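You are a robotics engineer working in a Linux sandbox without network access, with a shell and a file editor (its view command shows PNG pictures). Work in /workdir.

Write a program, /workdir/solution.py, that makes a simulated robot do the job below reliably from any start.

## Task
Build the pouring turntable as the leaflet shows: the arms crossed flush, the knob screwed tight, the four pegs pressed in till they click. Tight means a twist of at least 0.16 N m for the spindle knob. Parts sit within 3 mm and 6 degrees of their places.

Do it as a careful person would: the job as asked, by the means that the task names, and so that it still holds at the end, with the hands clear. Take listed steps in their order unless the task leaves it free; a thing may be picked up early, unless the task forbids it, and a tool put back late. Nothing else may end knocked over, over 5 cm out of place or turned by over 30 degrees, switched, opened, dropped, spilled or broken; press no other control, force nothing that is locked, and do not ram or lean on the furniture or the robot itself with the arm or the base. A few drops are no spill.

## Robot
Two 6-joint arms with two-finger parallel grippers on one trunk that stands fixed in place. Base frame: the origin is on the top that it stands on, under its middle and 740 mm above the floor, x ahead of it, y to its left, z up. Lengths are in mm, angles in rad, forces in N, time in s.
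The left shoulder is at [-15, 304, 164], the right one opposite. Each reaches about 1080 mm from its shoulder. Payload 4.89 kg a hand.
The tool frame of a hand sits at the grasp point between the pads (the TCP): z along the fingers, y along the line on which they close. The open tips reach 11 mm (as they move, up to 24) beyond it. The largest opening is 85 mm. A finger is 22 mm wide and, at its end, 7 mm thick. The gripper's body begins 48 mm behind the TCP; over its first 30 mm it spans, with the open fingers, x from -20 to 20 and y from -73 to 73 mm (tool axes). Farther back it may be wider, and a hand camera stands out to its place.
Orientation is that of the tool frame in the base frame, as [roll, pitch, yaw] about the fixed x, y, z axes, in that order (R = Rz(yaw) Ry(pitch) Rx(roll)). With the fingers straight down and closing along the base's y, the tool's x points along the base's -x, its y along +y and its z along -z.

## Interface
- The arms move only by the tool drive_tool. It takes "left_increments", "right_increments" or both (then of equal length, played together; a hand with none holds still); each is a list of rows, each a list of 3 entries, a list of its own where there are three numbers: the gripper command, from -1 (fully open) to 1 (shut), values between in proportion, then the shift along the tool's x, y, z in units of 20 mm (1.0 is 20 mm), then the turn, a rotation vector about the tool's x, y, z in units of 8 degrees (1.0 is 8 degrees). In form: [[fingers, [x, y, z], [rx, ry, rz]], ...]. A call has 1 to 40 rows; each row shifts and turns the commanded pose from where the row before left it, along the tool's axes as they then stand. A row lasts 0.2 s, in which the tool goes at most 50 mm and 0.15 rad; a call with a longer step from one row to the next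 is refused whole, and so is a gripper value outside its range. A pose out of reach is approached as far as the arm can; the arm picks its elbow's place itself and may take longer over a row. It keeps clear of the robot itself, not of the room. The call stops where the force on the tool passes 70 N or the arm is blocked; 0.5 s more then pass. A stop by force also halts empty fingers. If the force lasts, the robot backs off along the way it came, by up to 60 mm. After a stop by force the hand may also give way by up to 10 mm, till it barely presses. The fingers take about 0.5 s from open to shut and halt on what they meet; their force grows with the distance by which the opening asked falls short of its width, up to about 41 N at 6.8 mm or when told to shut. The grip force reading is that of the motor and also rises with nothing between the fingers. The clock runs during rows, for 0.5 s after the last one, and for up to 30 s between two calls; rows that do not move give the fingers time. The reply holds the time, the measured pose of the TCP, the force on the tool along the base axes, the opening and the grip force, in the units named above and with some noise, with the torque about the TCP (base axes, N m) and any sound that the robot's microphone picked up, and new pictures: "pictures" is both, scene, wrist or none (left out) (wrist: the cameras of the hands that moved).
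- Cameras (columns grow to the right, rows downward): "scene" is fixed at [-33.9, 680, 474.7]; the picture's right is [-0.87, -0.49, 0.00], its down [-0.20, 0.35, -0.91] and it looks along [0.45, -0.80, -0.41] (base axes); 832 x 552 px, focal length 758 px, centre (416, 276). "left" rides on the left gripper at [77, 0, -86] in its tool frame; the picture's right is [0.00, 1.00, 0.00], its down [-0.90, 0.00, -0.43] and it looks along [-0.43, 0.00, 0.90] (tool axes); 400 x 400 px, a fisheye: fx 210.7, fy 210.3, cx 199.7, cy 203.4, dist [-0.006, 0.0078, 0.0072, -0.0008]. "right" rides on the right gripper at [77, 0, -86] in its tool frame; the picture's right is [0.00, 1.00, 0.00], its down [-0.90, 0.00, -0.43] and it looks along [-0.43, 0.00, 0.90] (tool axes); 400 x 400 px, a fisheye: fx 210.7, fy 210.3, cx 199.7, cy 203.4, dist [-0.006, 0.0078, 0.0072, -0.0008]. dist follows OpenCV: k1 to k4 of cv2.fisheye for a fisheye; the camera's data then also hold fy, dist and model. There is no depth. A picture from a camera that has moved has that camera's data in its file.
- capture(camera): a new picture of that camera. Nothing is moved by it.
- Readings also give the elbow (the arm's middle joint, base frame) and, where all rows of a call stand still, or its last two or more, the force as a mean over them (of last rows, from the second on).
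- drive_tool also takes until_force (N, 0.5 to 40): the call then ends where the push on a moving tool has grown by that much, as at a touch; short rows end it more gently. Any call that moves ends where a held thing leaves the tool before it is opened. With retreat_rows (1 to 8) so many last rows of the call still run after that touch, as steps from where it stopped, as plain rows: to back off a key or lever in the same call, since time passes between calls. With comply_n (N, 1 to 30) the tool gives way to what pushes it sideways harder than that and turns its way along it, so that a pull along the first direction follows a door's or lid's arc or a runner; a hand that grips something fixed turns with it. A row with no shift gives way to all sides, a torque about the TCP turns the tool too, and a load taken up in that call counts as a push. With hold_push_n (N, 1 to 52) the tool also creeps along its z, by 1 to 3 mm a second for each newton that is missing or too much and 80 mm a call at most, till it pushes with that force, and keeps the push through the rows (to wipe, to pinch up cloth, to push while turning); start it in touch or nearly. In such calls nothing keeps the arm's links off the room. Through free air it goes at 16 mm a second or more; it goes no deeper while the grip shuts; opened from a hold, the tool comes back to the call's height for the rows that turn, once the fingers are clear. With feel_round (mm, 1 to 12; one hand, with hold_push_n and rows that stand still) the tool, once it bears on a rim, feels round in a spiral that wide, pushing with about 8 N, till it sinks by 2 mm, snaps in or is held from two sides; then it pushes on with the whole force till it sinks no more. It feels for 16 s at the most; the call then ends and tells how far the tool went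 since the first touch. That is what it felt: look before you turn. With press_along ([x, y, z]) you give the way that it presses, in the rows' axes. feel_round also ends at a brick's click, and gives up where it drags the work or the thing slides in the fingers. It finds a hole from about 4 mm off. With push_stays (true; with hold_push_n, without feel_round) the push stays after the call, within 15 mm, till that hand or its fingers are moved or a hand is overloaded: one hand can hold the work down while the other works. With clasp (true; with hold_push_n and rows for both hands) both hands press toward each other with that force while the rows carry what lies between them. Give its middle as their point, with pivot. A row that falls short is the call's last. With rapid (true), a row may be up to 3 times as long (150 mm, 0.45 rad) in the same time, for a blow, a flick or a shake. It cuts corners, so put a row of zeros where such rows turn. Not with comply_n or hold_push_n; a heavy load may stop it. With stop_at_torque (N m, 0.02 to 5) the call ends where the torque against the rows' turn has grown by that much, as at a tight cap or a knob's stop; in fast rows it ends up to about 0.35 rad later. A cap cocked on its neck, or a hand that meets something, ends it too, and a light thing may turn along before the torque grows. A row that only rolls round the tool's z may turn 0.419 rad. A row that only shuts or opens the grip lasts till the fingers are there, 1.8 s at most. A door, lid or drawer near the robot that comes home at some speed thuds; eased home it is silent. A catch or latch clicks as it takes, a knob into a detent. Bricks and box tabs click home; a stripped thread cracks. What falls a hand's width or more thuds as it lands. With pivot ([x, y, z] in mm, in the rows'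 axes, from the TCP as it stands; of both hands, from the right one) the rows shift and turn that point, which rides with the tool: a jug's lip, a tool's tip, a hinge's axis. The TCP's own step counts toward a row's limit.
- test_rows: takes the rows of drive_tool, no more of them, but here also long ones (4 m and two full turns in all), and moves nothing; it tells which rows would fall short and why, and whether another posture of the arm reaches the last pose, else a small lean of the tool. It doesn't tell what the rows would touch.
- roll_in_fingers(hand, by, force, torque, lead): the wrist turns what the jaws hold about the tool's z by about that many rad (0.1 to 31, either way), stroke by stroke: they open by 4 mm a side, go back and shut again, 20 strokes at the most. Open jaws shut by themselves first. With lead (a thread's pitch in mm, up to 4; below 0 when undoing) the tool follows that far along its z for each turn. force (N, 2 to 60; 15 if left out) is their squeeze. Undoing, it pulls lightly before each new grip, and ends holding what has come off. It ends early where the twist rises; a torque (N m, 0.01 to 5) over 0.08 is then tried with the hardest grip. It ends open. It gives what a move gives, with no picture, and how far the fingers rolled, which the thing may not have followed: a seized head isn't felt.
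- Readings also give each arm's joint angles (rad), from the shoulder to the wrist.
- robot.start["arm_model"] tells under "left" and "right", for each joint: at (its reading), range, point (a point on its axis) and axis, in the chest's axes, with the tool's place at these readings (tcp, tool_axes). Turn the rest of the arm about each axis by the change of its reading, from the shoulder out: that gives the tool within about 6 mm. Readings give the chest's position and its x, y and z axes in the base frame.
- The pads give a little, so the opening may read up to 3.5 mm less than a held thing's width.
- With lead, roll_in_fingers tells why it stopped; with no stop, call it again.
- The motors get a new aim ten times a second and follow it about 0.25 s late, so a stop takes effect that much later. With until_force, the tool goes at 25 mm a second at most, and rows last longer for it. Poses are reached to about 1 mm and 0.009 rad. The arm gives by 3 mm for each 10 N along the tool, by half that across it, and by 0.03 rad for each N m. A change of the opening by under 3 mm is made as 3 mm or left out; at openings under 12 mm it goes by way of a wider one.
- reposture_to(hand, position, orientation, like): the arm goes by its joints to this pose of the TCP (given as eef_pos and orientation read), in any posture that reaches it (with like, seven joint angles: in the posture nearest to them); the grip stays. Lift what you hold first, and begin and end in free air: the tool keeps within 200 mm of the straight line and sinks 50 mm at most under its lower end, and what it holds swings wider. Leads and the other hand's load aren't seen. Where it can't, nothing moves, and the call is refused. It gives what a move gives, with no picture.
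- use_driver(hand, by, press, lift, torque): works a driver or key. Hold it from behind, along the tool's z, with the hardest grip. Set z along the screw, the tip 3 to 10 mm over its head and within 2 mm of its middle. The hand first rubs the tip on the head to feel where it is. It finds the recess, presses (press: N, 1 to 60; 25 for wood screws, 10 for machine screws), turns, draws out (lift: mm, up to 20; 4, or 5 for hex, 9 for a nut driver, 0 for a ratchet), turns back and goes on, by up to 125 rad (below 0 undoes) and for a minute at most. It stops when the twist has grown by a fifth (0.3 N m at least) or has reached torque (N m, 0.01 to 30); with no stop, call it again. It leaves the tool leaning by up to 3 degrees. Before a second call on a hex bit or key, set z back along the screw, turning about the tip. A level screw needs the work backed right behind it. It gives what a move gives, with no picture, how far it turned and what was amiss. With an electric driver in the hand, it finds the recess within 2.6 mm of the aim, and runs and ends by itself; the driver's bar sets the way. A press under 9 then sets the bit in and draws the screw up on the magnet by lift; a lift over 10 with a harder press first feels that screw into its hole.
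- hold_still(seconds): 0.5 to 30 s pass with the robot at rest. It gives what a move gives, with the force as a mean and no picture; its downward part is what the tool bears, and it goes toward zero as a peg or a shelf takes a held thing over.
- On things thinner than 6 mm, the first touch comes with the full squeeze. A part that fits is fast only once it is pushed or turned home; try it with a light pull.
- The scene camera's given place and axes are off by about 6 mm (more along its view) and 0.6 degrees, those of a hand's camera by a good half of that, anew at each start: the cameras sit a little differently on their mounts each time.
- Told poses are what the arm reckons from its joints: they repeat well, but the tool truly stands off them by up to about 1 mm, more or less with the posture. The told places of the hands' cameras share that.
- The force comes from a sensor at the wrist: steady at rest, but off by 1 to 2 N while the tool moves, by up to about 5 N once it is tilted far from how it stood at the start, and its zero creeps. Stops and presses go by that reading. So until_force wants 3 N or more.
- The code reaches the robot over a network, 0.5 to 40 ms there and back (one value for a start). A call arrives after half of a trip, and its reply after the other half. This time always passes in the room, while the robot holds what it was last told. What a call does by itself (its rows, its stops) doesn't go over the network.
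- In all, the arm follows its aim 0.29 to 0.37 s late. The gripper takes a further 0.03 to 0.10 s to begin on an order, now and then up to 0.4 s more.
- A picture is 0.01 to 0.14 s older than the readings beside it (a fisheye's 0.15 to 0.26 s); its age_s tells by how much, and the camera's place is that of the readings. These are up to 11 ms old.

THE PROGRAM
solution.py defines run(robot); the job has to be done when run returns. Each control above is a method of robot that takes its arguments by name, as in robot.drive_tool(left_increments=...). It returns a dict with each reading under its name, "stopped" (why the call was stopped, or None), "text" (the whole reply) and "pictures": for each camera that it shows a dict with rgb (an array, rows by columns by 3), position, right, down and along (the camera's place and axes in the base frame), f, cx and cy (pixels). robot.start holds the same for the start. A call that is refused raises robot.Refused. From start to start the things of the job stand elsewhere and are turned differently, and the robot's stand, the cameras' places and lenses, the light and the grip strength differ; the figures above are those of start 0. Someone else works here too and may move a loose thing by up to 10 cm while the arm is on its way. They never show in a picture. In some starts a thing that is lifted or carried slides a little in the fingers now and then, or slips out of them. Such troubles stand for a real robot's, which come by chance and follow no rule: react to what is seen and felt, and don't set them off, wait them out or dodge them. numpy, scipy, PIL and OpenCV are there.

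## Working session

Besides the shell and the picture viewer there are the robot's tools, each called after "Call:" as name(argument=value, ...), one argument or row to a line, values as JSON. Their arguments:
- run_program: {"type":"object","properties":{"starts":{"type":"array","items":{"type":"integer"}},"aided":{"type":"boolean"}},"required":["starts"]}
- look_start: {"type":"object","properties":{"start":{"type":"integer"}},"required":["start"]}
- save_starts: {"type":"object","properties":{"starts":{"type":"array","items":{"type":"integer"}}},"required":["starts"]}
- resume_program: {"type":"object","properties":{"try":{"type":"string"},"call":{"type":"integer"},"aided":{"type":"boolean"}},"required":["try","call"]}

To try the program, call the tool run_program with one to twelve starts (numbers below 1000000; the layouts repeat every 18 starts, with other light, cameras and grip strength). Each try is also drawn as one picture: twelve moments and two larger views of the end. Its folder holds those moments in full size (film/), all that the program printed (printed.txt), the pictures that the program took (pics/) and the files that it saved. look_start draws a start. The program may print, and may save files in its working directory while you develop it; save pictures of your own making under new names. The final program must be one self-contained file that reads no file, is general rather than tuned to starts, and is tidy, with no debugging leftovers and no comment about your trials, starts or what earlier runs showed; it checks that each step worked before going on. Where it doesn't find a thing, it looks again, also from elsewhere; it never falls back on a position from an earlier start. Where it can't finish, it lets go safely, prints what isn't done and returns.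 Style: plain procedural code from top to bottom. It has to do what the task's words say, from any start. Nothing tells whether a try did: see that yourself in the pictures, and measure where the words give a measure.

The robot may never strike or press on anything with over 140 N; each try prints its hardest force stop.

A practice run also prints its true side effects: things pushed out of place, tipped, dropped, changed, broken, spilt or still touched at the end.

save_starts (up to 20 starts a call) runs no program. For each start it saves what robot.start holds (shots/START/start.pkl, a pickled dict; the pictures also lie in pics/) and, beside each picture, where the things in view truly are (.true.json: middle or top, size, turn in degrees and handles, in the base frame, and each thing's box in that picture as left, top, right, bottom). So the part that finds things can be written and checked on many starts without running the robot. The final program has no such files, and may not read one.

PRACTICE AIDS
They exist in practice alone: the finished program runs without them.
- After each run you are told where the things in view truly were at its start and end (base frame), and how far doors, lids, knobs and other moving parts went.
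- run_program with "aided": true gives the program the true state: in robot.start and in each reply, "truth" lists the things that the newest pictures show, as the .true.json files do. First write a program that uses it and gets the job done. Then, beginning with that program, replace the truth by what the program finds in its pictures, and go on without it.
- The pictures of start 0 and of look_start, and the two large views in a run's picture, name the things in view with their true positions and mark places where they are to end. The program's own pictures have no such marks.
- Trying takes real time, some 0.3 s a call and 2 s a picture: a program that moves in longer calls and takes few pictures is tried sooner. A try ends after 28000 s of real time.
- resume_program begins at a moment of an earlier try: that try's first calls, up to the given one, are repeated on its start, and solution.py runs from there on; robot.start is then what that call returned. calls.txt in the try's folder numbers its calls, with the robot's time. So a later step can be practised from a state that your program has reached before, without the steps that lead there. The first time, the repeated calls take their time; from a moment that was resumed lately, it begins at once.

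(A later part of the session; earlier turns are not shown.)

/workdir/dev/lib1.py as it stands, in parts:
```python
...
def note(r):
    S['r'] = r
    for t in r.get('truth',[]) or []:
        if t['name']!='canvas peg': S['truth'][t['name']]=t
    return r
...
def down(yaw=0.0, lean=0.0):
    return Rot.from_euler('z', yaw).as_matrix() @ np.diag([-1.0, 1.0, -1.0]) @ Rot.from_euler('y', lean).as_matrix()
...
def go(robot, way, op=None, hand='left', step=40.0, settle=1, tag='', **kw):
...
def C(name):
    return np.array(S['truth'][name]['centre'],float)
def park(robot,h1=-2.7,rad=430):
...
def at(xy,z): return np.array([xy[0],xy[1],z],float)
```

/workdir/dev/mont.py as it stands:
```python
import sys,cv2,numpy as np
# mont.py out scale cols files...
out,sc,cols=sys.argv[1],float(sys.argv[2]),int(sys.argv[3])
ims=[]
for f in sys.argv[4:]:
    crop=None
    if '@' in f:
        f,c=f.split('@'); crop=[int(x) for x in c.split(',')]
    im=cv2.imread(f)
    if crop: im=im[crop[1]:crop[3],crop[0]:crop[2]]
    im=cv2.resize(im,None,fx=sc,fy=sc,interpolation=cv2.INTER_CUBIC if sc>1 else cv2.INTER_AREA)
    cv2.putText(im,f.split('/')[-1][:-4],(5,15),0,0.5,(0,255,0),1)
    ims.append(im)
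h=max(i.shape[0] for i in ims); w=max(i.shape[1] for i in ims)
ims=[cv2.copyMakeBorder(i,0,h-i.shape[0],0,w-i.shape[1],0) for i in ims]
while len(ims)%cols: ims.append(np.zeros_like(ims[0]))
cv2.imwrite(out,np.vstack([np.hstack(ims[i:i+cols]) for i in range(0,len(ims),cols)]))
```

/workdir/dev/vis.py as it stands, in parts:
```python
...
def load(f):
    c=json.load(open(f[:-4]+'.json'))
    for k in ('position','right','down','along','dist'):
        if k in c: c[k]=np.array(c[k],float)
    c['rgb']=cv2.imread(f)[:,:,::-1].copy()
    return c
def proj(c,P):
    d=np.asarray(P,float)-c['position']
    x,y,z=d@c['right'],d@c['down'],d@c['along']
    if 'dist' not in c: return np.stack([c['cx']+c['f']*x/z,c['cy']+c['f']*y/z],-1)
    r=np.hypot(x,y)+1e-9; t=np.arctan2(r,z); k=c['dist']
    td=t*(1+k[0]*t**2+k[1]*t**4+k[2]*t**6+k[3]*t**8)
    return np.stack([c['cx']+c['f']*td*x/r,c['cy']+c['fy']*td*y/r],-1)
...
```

View /workdir/pics/a.png

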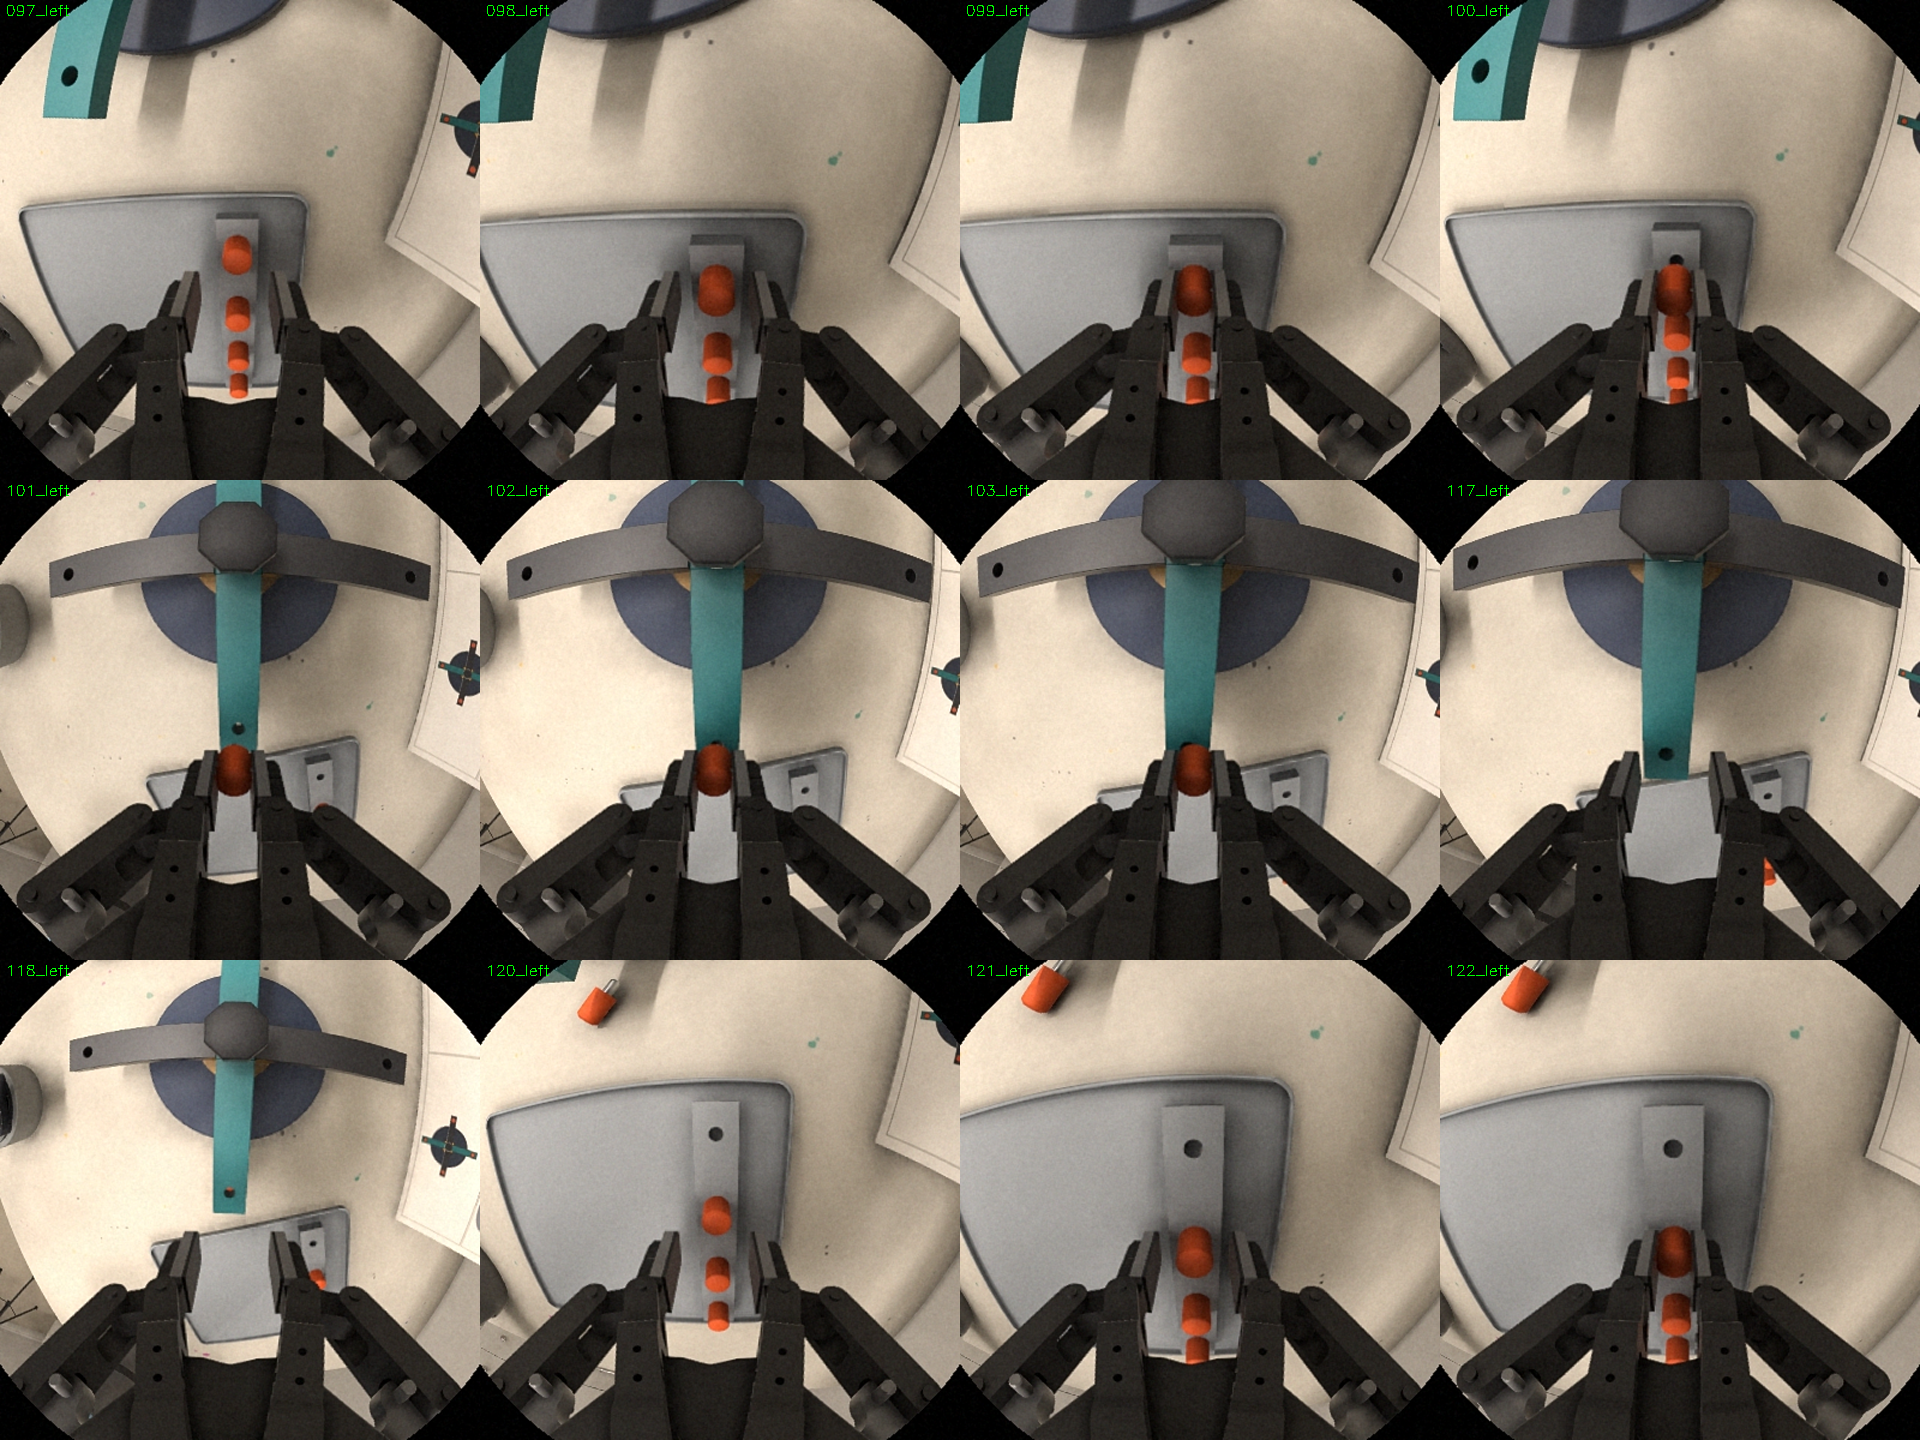

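```bash
cd /workdir; cat > dev/cal1.py <<'EOF'
import sys; sys.path.insert(0,'dev')
from vis import *
from scipy.spatial.transform import Rotation as Rot
from scipy.optimize import least_squares
from scipy.ndimage import map_coordinates, gaussian_filter1d
def fixed(c,m):
    A=np.array([c['right'],c['down'],c['along']]).T
    u,_,vt=np.linalg.svd(A); A=u@vt
    B=A@Rot.from_rotvec(m[3:6]).as_matrix()
    d=dict(c); d.update(position=c['position']+A@m[:3],right=B[:,0],down=B[:,1],along=B[:,2]); return d
def circle(x,y,z,r,n=120):
    a=np.arange(n)*2*np.pi/n
    return np.stack([x+r*np.cos(a),y+r*np.sin(a),z+0*a],-1),np.stack([np.cos(a),np.sin(a),0*a],-1)
def edges(c,P,N,reach,lin=False):
    u=proj(c,P); t=proj(c,P+np.cross(N,[0,0,1.])*0.1)-u; n=np.stack([t[:,1],-t[:,0]],-1); n/=np.linalg.norm(n,axis=1)[:,None]
    n*=np.sign(((proj(c,P+N*0.1)-u)*n).sum(1))[:,None]
    s=np.arange(-reach-3,reach+3.01,0.25)
    g=c['rgb'].astype(float).mean(2)
    if lin: g=(g/255)**2.2*255
    q=u[:,None]+s[None,:,None]*n[:,None]
    v=map_coordinates(g,[q[...,1],q[...,0]],order=3,mode='nearest')
    d=gaussian_filter1d(v,3,axis=1,order=1)*4
    k=12+d[:,12:-12].argmax(1); i=np.arange(len(u))
    a,b,e=d[i,k-1],d[i,k],d[i,k+1]
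    off=s[k]+0.25*np.clip(0.5*(a-e)/(a-2*b+e-1e-9),-1,1)
    ok=(b>10)&(np.hypot(u[:,0]-200,u[:,1]-203)<225)&(u.min(1)>5)&(u.max(1)<395)
    return u+off[:,None]*n,n,ok
def calib(files,foot,free,lin=False,h0=10,show=True):
    cs=[load(f) for f in files]
    x=np.array([0,0,0,0,0,0,foot[0],foot[1],h0,85,0.])
    for reach in (12,4,2):
        obs=[edges(fixed(c,x),*circle(*x[6:10]),reach,lin) for c in cs]
        def res(y,split=False):
            z=x.copy(); z[free]=y
            o=[(((proj(fixed(c,z),circle(*z[6:10])[0])-m)*n).sum(1)+z[10])[ok] for c,(m,n,ok) in zip(cs,obs)]
            return o if split else np.concatenate(o)
        s=least_squares(res,x[free],loss='cauchy',f_scale=0.3,x_scale=np.array([1,1,1,.005,.005,.005,1,1,1,1,1])[free]); x[free]=s.x
    if show: print(np.round(x[:3],2),np.round(np.degrees(x[3:6]),3),np.round(x[6:],2),[f'{np.median(np.abs(r)):.2f}/{len(r)}' for r in res(s.x,True)])
    return x
if __name__=='__main__':
    np.set_printoptions(suppress=True,linewidth=200)
    F=[f'runs/006_start6/pics/{i:03d}_left.png' for i in (4,5,6,8,9,11,12)]
    for lin in (False,True):
        calib(F,(284,13),list(range(8)),lin)
        calib(F,(284,13),list(range(8))+[9],lin)
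        calib(F,(284,13),list(range(8))+[10],lin)
        calib(F,(284,13),list(range(8))+[9,10],lin)
    calib(F[:4],(284,13),list(range(8)))
    calib(F[3:],(284,13),list(range(8)))
    F=[f'runs/003_start0/pics/{i:03d}_left.png' for i in (1,2,4,6,7)]
    calib(F,(331,-23),list(range(9)))
    calib(F,(331,-23),list(range(10)))
EOF
python3 dev/cal1.py; P=runs/008_start6/pics;  python3 dev/mont.py pics/a.png 6 3 $P/120_left.png@60,0,140,70 runs/006_start6/pics/022_left.png@160,215,235,330 $P/116_scene.png@380,200,480,330
```

```text
[ 2.35 -1.38  0.89] [-0.627  0.162 -0.289] [285.36  12.51  10.    85.     0.  ] ['0.12/120', '0.09/120', '0.13/120', '0.11/120', '0.18/120', '0.22/120', '0.09/120']
[ 2.19 -1.44  2.29] [-0.573  0.196 -0.293] [285.33  12.53  10.    84.44   0.  ] ['0.13/120', '0.09/120', '0.19/120', '0.14/120', '0.11/120', '0.13/120', '0.08/120']
[ 2.23 -1.33  1.64] [-0.57   0.186 -0.287] [285.34  12.51  10.    85.    -0.25] ['0.13/120', '0.09/120', '0.18/120', '0.13/120', '0.16/120', '0.18/120', '0.07/120']
[ 2.25 -1.66  2.37] [-0.647  0.184 -0.305] [285.33  12.56  10.    83.61   0.67] ['0.13/120', '0.10/120', '0.13/120', '0.14/120', '0.10/120', '0.10/120', '0.08/120']
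[ 2.28 -1.37  1.29] [-0.587  0.175 -0.292] [285.36  12.51  10.    85.     0.  ] ['0.14/120', '0.10/120', '0.15/120', '0.13/120', '0.18/120', '0.20/120', '0.08/120']
[ 2.15 -1.36  2.26] [-0.537  0.202 -0.288] [285.34  12.52  10.    84.61   0.  ] ['0.16/120', '0.10/120', '0.21/120', '0.13/120', '0.13/120', '0.13/120', '0.08/120']
[ 2.22 -1.33  1.61] [-0.557  0.187 -0.288] [285.35  12.51  10.    85.    -0.11] ['0.13/120', '0.10/120', '0.17/120', '0.13/120', '0.16/120', '0.19/120', '0.08/120']
[ 2.23 -1.64  2.34] [-0.63   0.186 -0.308] [285.34  12.55  10.    83.62   0.81] ['0.14/120', '0.10/120', '0.15/120', '0.13/120', '0.11/120', '0.10/120', '0.08/120']
[ 3.12 -1.43  0.85] [-0.627  0.068 -0.554] [285.46  12.6   10.    85.     0.  ] ['0.11/120', '0.10/120', '0.10/120', '0.11/120']
[ 0.54 -0.89  0.92] [-0.519  0.54  -0.059] [285.21  12.49  10.    85.     0.  ] ['0.11/120', '0.21/120', '0.14/120', '0.10/120']
[75.41  1.81  3.36] [-0.58  -0.018 -0.174] [330.12  55.13  12.05  85.     0.  ] ['0.19/120', '0.18/71', '0.16/120', '0.20/120', '0.28/89']
[80.62  3.22  3.49] [-0.565 -0.008 -0.22 ] [330.94  60.35  13.78  84.46   0.  ] ['0.11/120', '0.11/71', '0.16/120', '0.18/120', '0.21/88']
```

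View /workdir/pics/a.png

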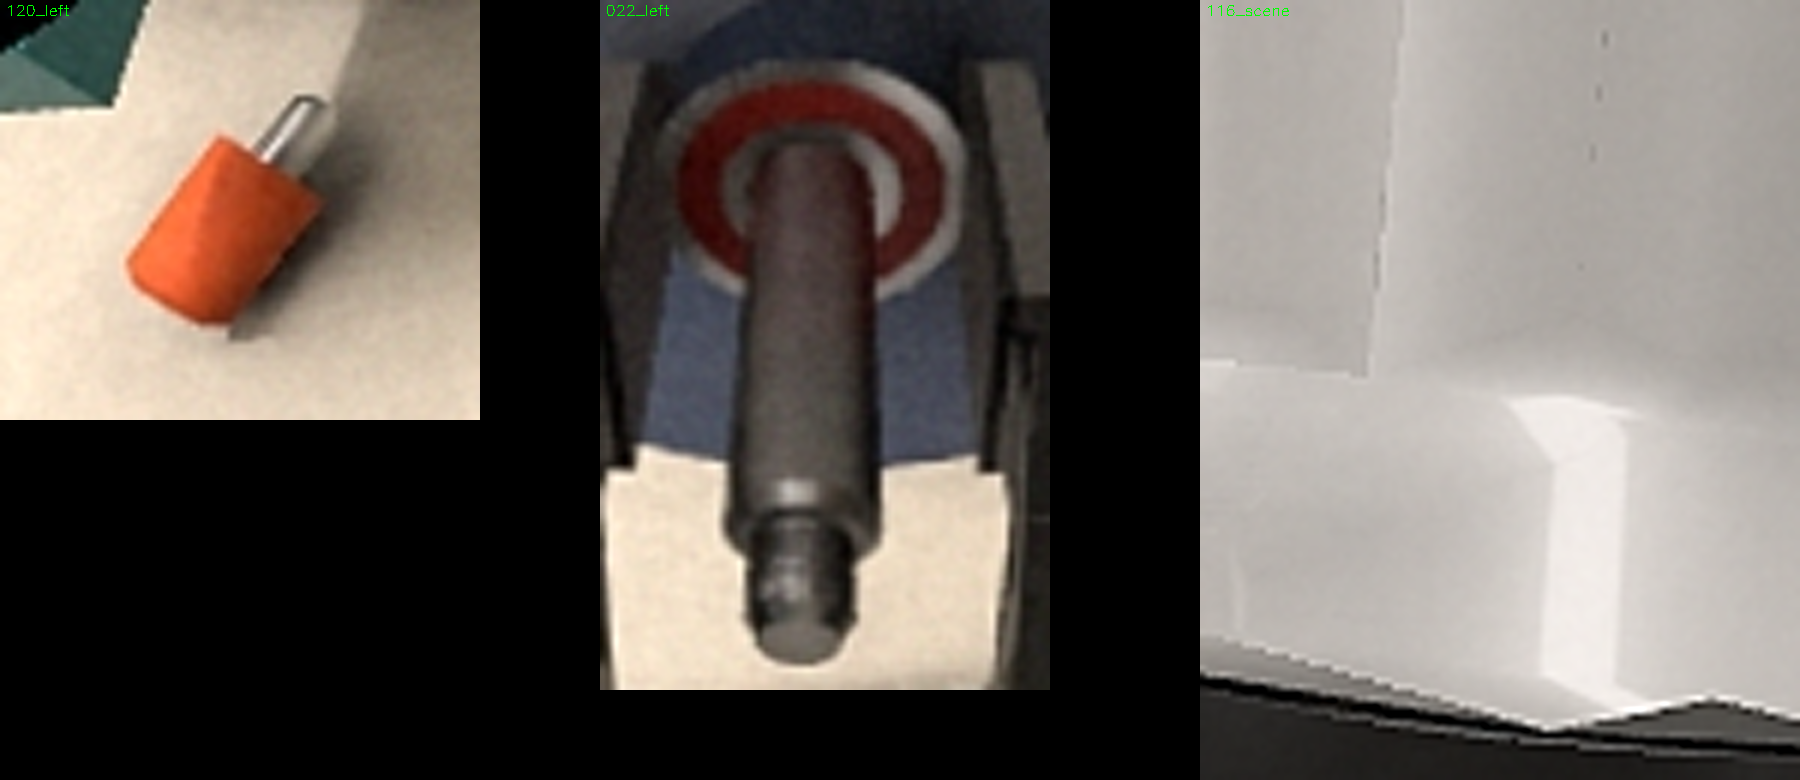

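```bash
cd /workdir; cat > dev/cal2.py <<'EOF'
import sys; sys.path.insert(0,'dev')
from cal1 import *
np.set_printoptions(suppress=True,linewidth=220)
MOUNT=np.array([77,0,-86.])
def fixed2(c,m):
    A=np.array([c['right'],c['down'],c['along']]).T
    u,_,vt=np.linalg.svd(A); A=u@vt
    M=np.array([[0,1,0],[-0.9026,0,-0.4305],[-0.4305,0,0.9026]]).T
    R=A@M.T; p=c['position']-R@MOUNT
    W=Rot.from_rotvec([m[11],m[12],0]).as_matrix()
    B=W@A@Rot.from_rotvec(m[3:6]).as_matrix()
    d=dict(c); d.update(position=p+W@(R@MOUNT+A@m[:3]),right=B[:,0],down=B[:,1],along=B[:,2],f=c['f']*(1+m[14]),fy=c['fy']*(1+m[14])); return d
def rim(c,x):
    # torus-like edge: centre radius x[9]-x[13], height x[8]
    P,N=circle(x[6],x[7],x[8],x[9]-x[13])
    d=P-c['position']; a=(d*N).sum(1); b=-d[:,2]; L=np.hypot(a,b)
    return P+x[13]*(N*(b/L)[:,None]+np.array([0,0,1.])*(a/L)[:,None]),N
def calib(files,foot,free,h0=10,rr=0,plot=False):
    cs=[load(f) for f in files]
    x=np.array([0,0,0,0,0,0,foot[0],foot[1],h0,85,0.,0,0,rr,0])
    for reach in (12,4,2):
        obs=[edges(fixed2(c,x),*rim(c,x),reach) for c in cs]
        def res(y,split=False):
            z=x.copy(); z[free]=y
            o=[(((proj(fixed2(c,z),rim(c,z)[0])-m)*n).sum(1)+z[10])[ok] for c,(m,n,ok) in zip(cs,obs)]
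            return o if split else np.concatenate(o)
        s=least_squares(res,x[free],loss='cauchy',f_scale=0.3,x_scale=np.array([1,1,1,.005,.005,.005,1,1,1,1,1,.005,.005,1,.005])[free]); x[free]=s.x
    print(np.round(x[:3],2),np.round(np.degrees(x[3:6]),3),np.round(x[6:11],2),np.round(np.degrees(x[11:13]),3),np.round(x[13:],4),[f'{np.median(np.abs(r)):.2f}' for r in res(s.x,True)])
    if plot:
        for r in res(s.x,True): print(np.round(r.reshape(-1,6).mean(1),2))
    return x
if __name__=='__main__':
    F=[f'runs/006_start6/pics/{i:03d}_left.png' for i in (4,5,6,8,9,11,12)]
    b=list(range(8))
    calib(F,(284,13),b+[11,12])
    calib(F,(284,13),b+[9,11,12])
    calib(F,(284,13),b+[9,11,12,13])
    calib(F,(284,13),b+[10,11,12,13])
    calib(F,(284,13),b+[11,12,13,14])
    calib(F,(284,13),b+[9,10,11,12,13,14])
    calib(F,(284,13),b+[9,10,11,12,13],plot=True)
EOF
python3 dev/cal2.py;  python3 dev/mont.py pics/a.png 6 2 shots/6/pics/000_scene.png@360,270,480,390 shots/9/pics/000_scene.png@405,330,565,430
```

```text
[ 1.55 -1.13  0.94] [-0.565  0.318 -0.177] [284.56  12.2   10.    85.     0.  ] [-0.106  0.284] [0. 0.] ['0.12', '0.09', '0.09', '0.15', '0.17', '0.16', '0.09']
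[ 1.39 -1.5   2.28] [-0.586  0.351 -0.166] [284.51  12.45  10.    84.45   0.  ] [-0.026  0.296] [0. 0.] ['0.11', '0.09', '0.13', '0.17', '0.10', '0.09', '0.08']
[ 1.54 -1.27  0.78] [-0.705  0.314 -0.165] [284.64  12.6   10.    84.6    0.  ] [0.023 0.25 ] [5.4142 0.    ] ['0.10', '0.09', '0.12', '0.12', '0.08', '0.10', '0.07']
[ 1.56 -0.96  0.15] [-0.675  0.313 -0.171] [284.64  12.44  10.    85.    -0.18] [-0.028  0.254] [6.3251 0.    ] ['0.11', '0.09', '0.13', '0.12', '0.10', '0.12', '0.07']
[ 1.68 -0.91 -0.84] [-0.716  0.285 -0.172] [284.73  12.54  10.    85.     0.  ] [0.009 0.219] [7.1326 0.0013] ['0.14', '0.10', '0.09', '0.11', '0.11', '0.15', '0.08']
[ 1.66 -1.46 -0.88] [-0.715  0.284 -0.159] [284.75  12.95  10.    84.49  -0.06] [0.146 0.204] [4.9567 0.0092] ['0.09', '0.11', '0.10', '0.11', '0.09', '0.10', '0.07']
[ 1.63 -1.74  1.05] [-0.808  0.294 -0.16 ] [284.73  12.92  10.    83.91   0.51] [0.135 0.214] [4.8542 0.    ] ['0.09', '0.10', '0.09', '0.11', '0.09', '0.10', '0.07']
[-0.05 -0.15 -0.11 -0.07 -0.05  0.12  0.07  0.03  0.16  0.05  0.    0.03 -0.05 -0.22 -0.19 -0.17 -0.16 -0.09 -0.01 -0.06]
[-0.15 -0.02 -0.06  0.02  0.07 -0.02  0.   -0.02  0.05 -0.01 -0.13 -0.11 -0.12 -0.13 -0.04  0.05 -0.03  0.05 -0.07 -0.21]
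[-0.05 -0.01 -0.03 -0.08 -0.    0.03  0.02 -0.06 -0.    0.05  0.14  0.12  0.07  0.02  0.08  0.05 -0.08 -0.06 -0.03 -0.1 ]
[ 0.12  0.29  0.22  0.1   0.06 -0.03 -0.03 -0.01  0.01  0.03  0.2   0.06  0.07  0.08  0.17  0.1   0.1   0.1   0.18  0.25]
[-0.16 -0.05 -0.09  0.04 -0.07 -0.05  0.05 -0.01 -0.01 -0.04 -0.01  0.04  0.06  0.11  0.05  0.03  0.03 -0.11 -0.12 -0.17]
[ 0.07  0.04 -0.05  0.   -0.05 -0.09 -0.14 -0.1  -0.07 -0.1  -0.04 -0.   -0.01  0.07 -0.05  0.06 -0.14  0.05  0.09  0.07]
[ 0.11  0.08  0.06  0.03  0.04  0.14  0.04 -0.03 -0.01  0.05  0.   -0.02  0.03  0.04 -0.05 -0.02 -0.05  0.01  0.05  0.15]
```

View /workdir/pics/a.png

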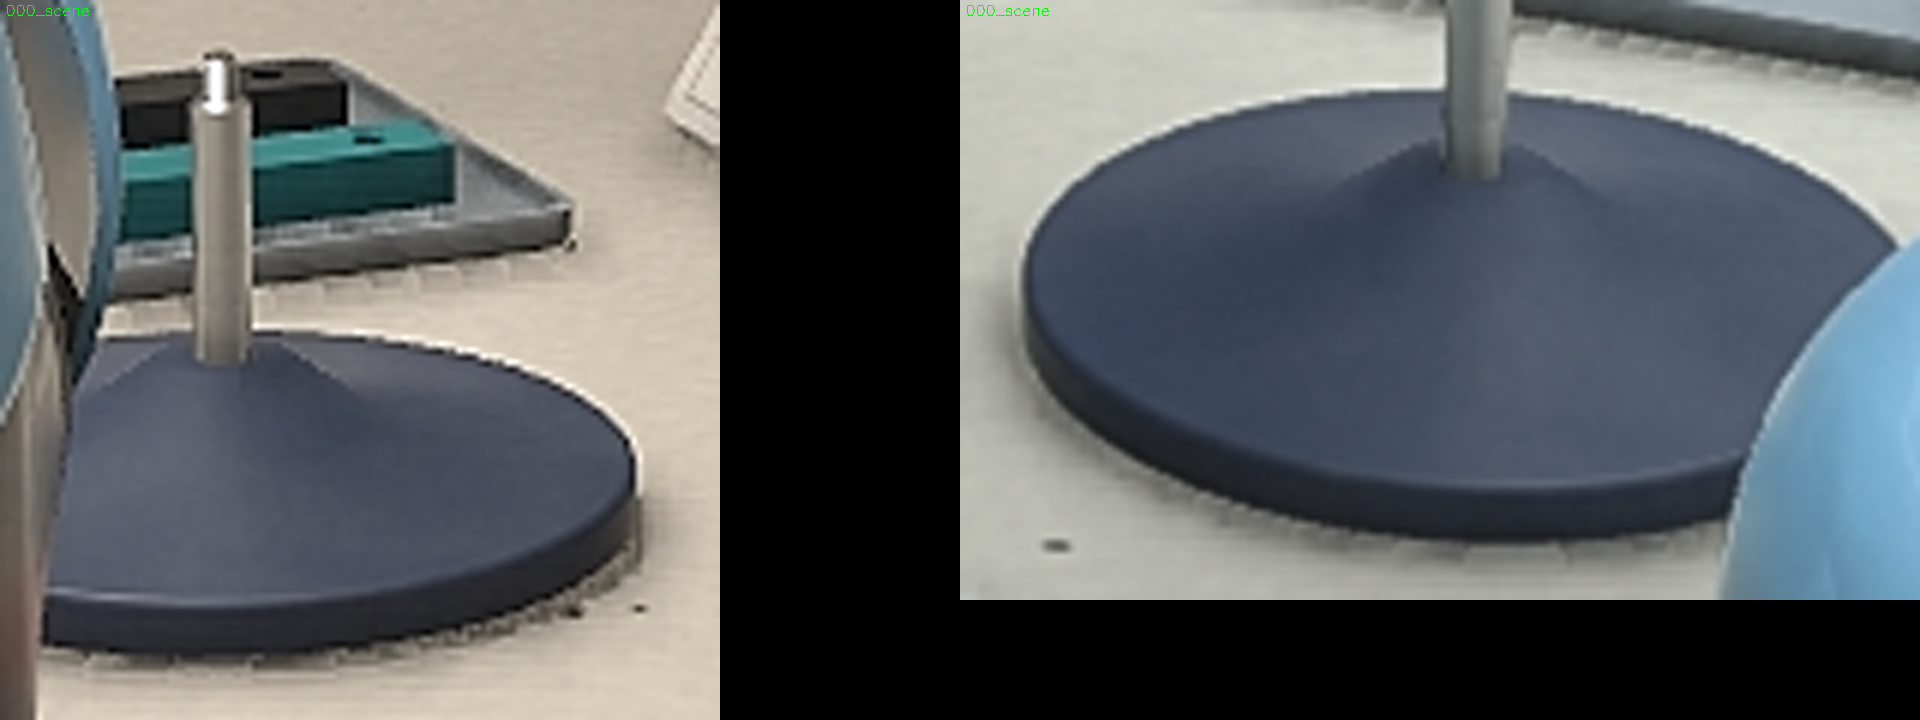

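```bash
cd /workdir; cat > dev/e6.py <<'EOF'
def run(robot):
    note(robot.start)
    log=[]
    def shot(tag,way):
        r=go(robot,way,pictures='wrist',settle=2,tag=tag)
        log.append(dict(tag=tag,pic=r['pictures']['left'],p=r['left_eef_pos'],o=r['left_orientation'],q=r['left_joint angles'],truth=r['truth']))
    shot('over',[([330,0,240],down())])
    park(robot)
    f=C('spindle foot')
    def aim(c,yaw,lean,dist,side=0):
        R=down(yaw,lean)
        return (c-R[:,2]*dist+R[:,1]*side,R)
    for yaw,lean,d,s in [(0,0,120,0),(0,-0.35,125,0),(-1.0,0,200,0),(-2.0,0.3,150,0),(-3.0,0,125,0),(-2.0,0,125,50),(-1.0,0,125,-50),(0,0,200,0),(1.0,0,130,0)]:
        shot('foot',[aim(at(f,0),yaw,lean,d,s)])
    shot('arms',[([320,270,200],down())])
    f=(C('teal arm')+C('black arm'))/2
    for yaw,lean,d,s in [(0,0,80,0),(0,-0.3,130,0),(-0.8,0,160,0),(-1.6,0,110,0),(-2.4,0,90,0),(-3.0,0,130,0),(-1.6,0.3,150,0)]:
        shot('arms',[aim(at(f,0),yaw,lean,d,s)])
    shot('parts',[([300,150,200],down(-1.57)),([290,-300,200],down(-1.57))])
    for n in ['ball bearing','hub disc','nylon collar','spindle knob']:
        R=down(-1.57); c=C(n)
        shot(n,[(at(c,150)-R[:,0]*20,R)] if n=='hub disc' else [(at(c,90)-R[:,0]*20,R)])
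    pickle.dump(log,open('log.pkl','wb'))
EOF
cat dev/lib1.py dev/e6.py > solution.py
```

```text
(no output)
```

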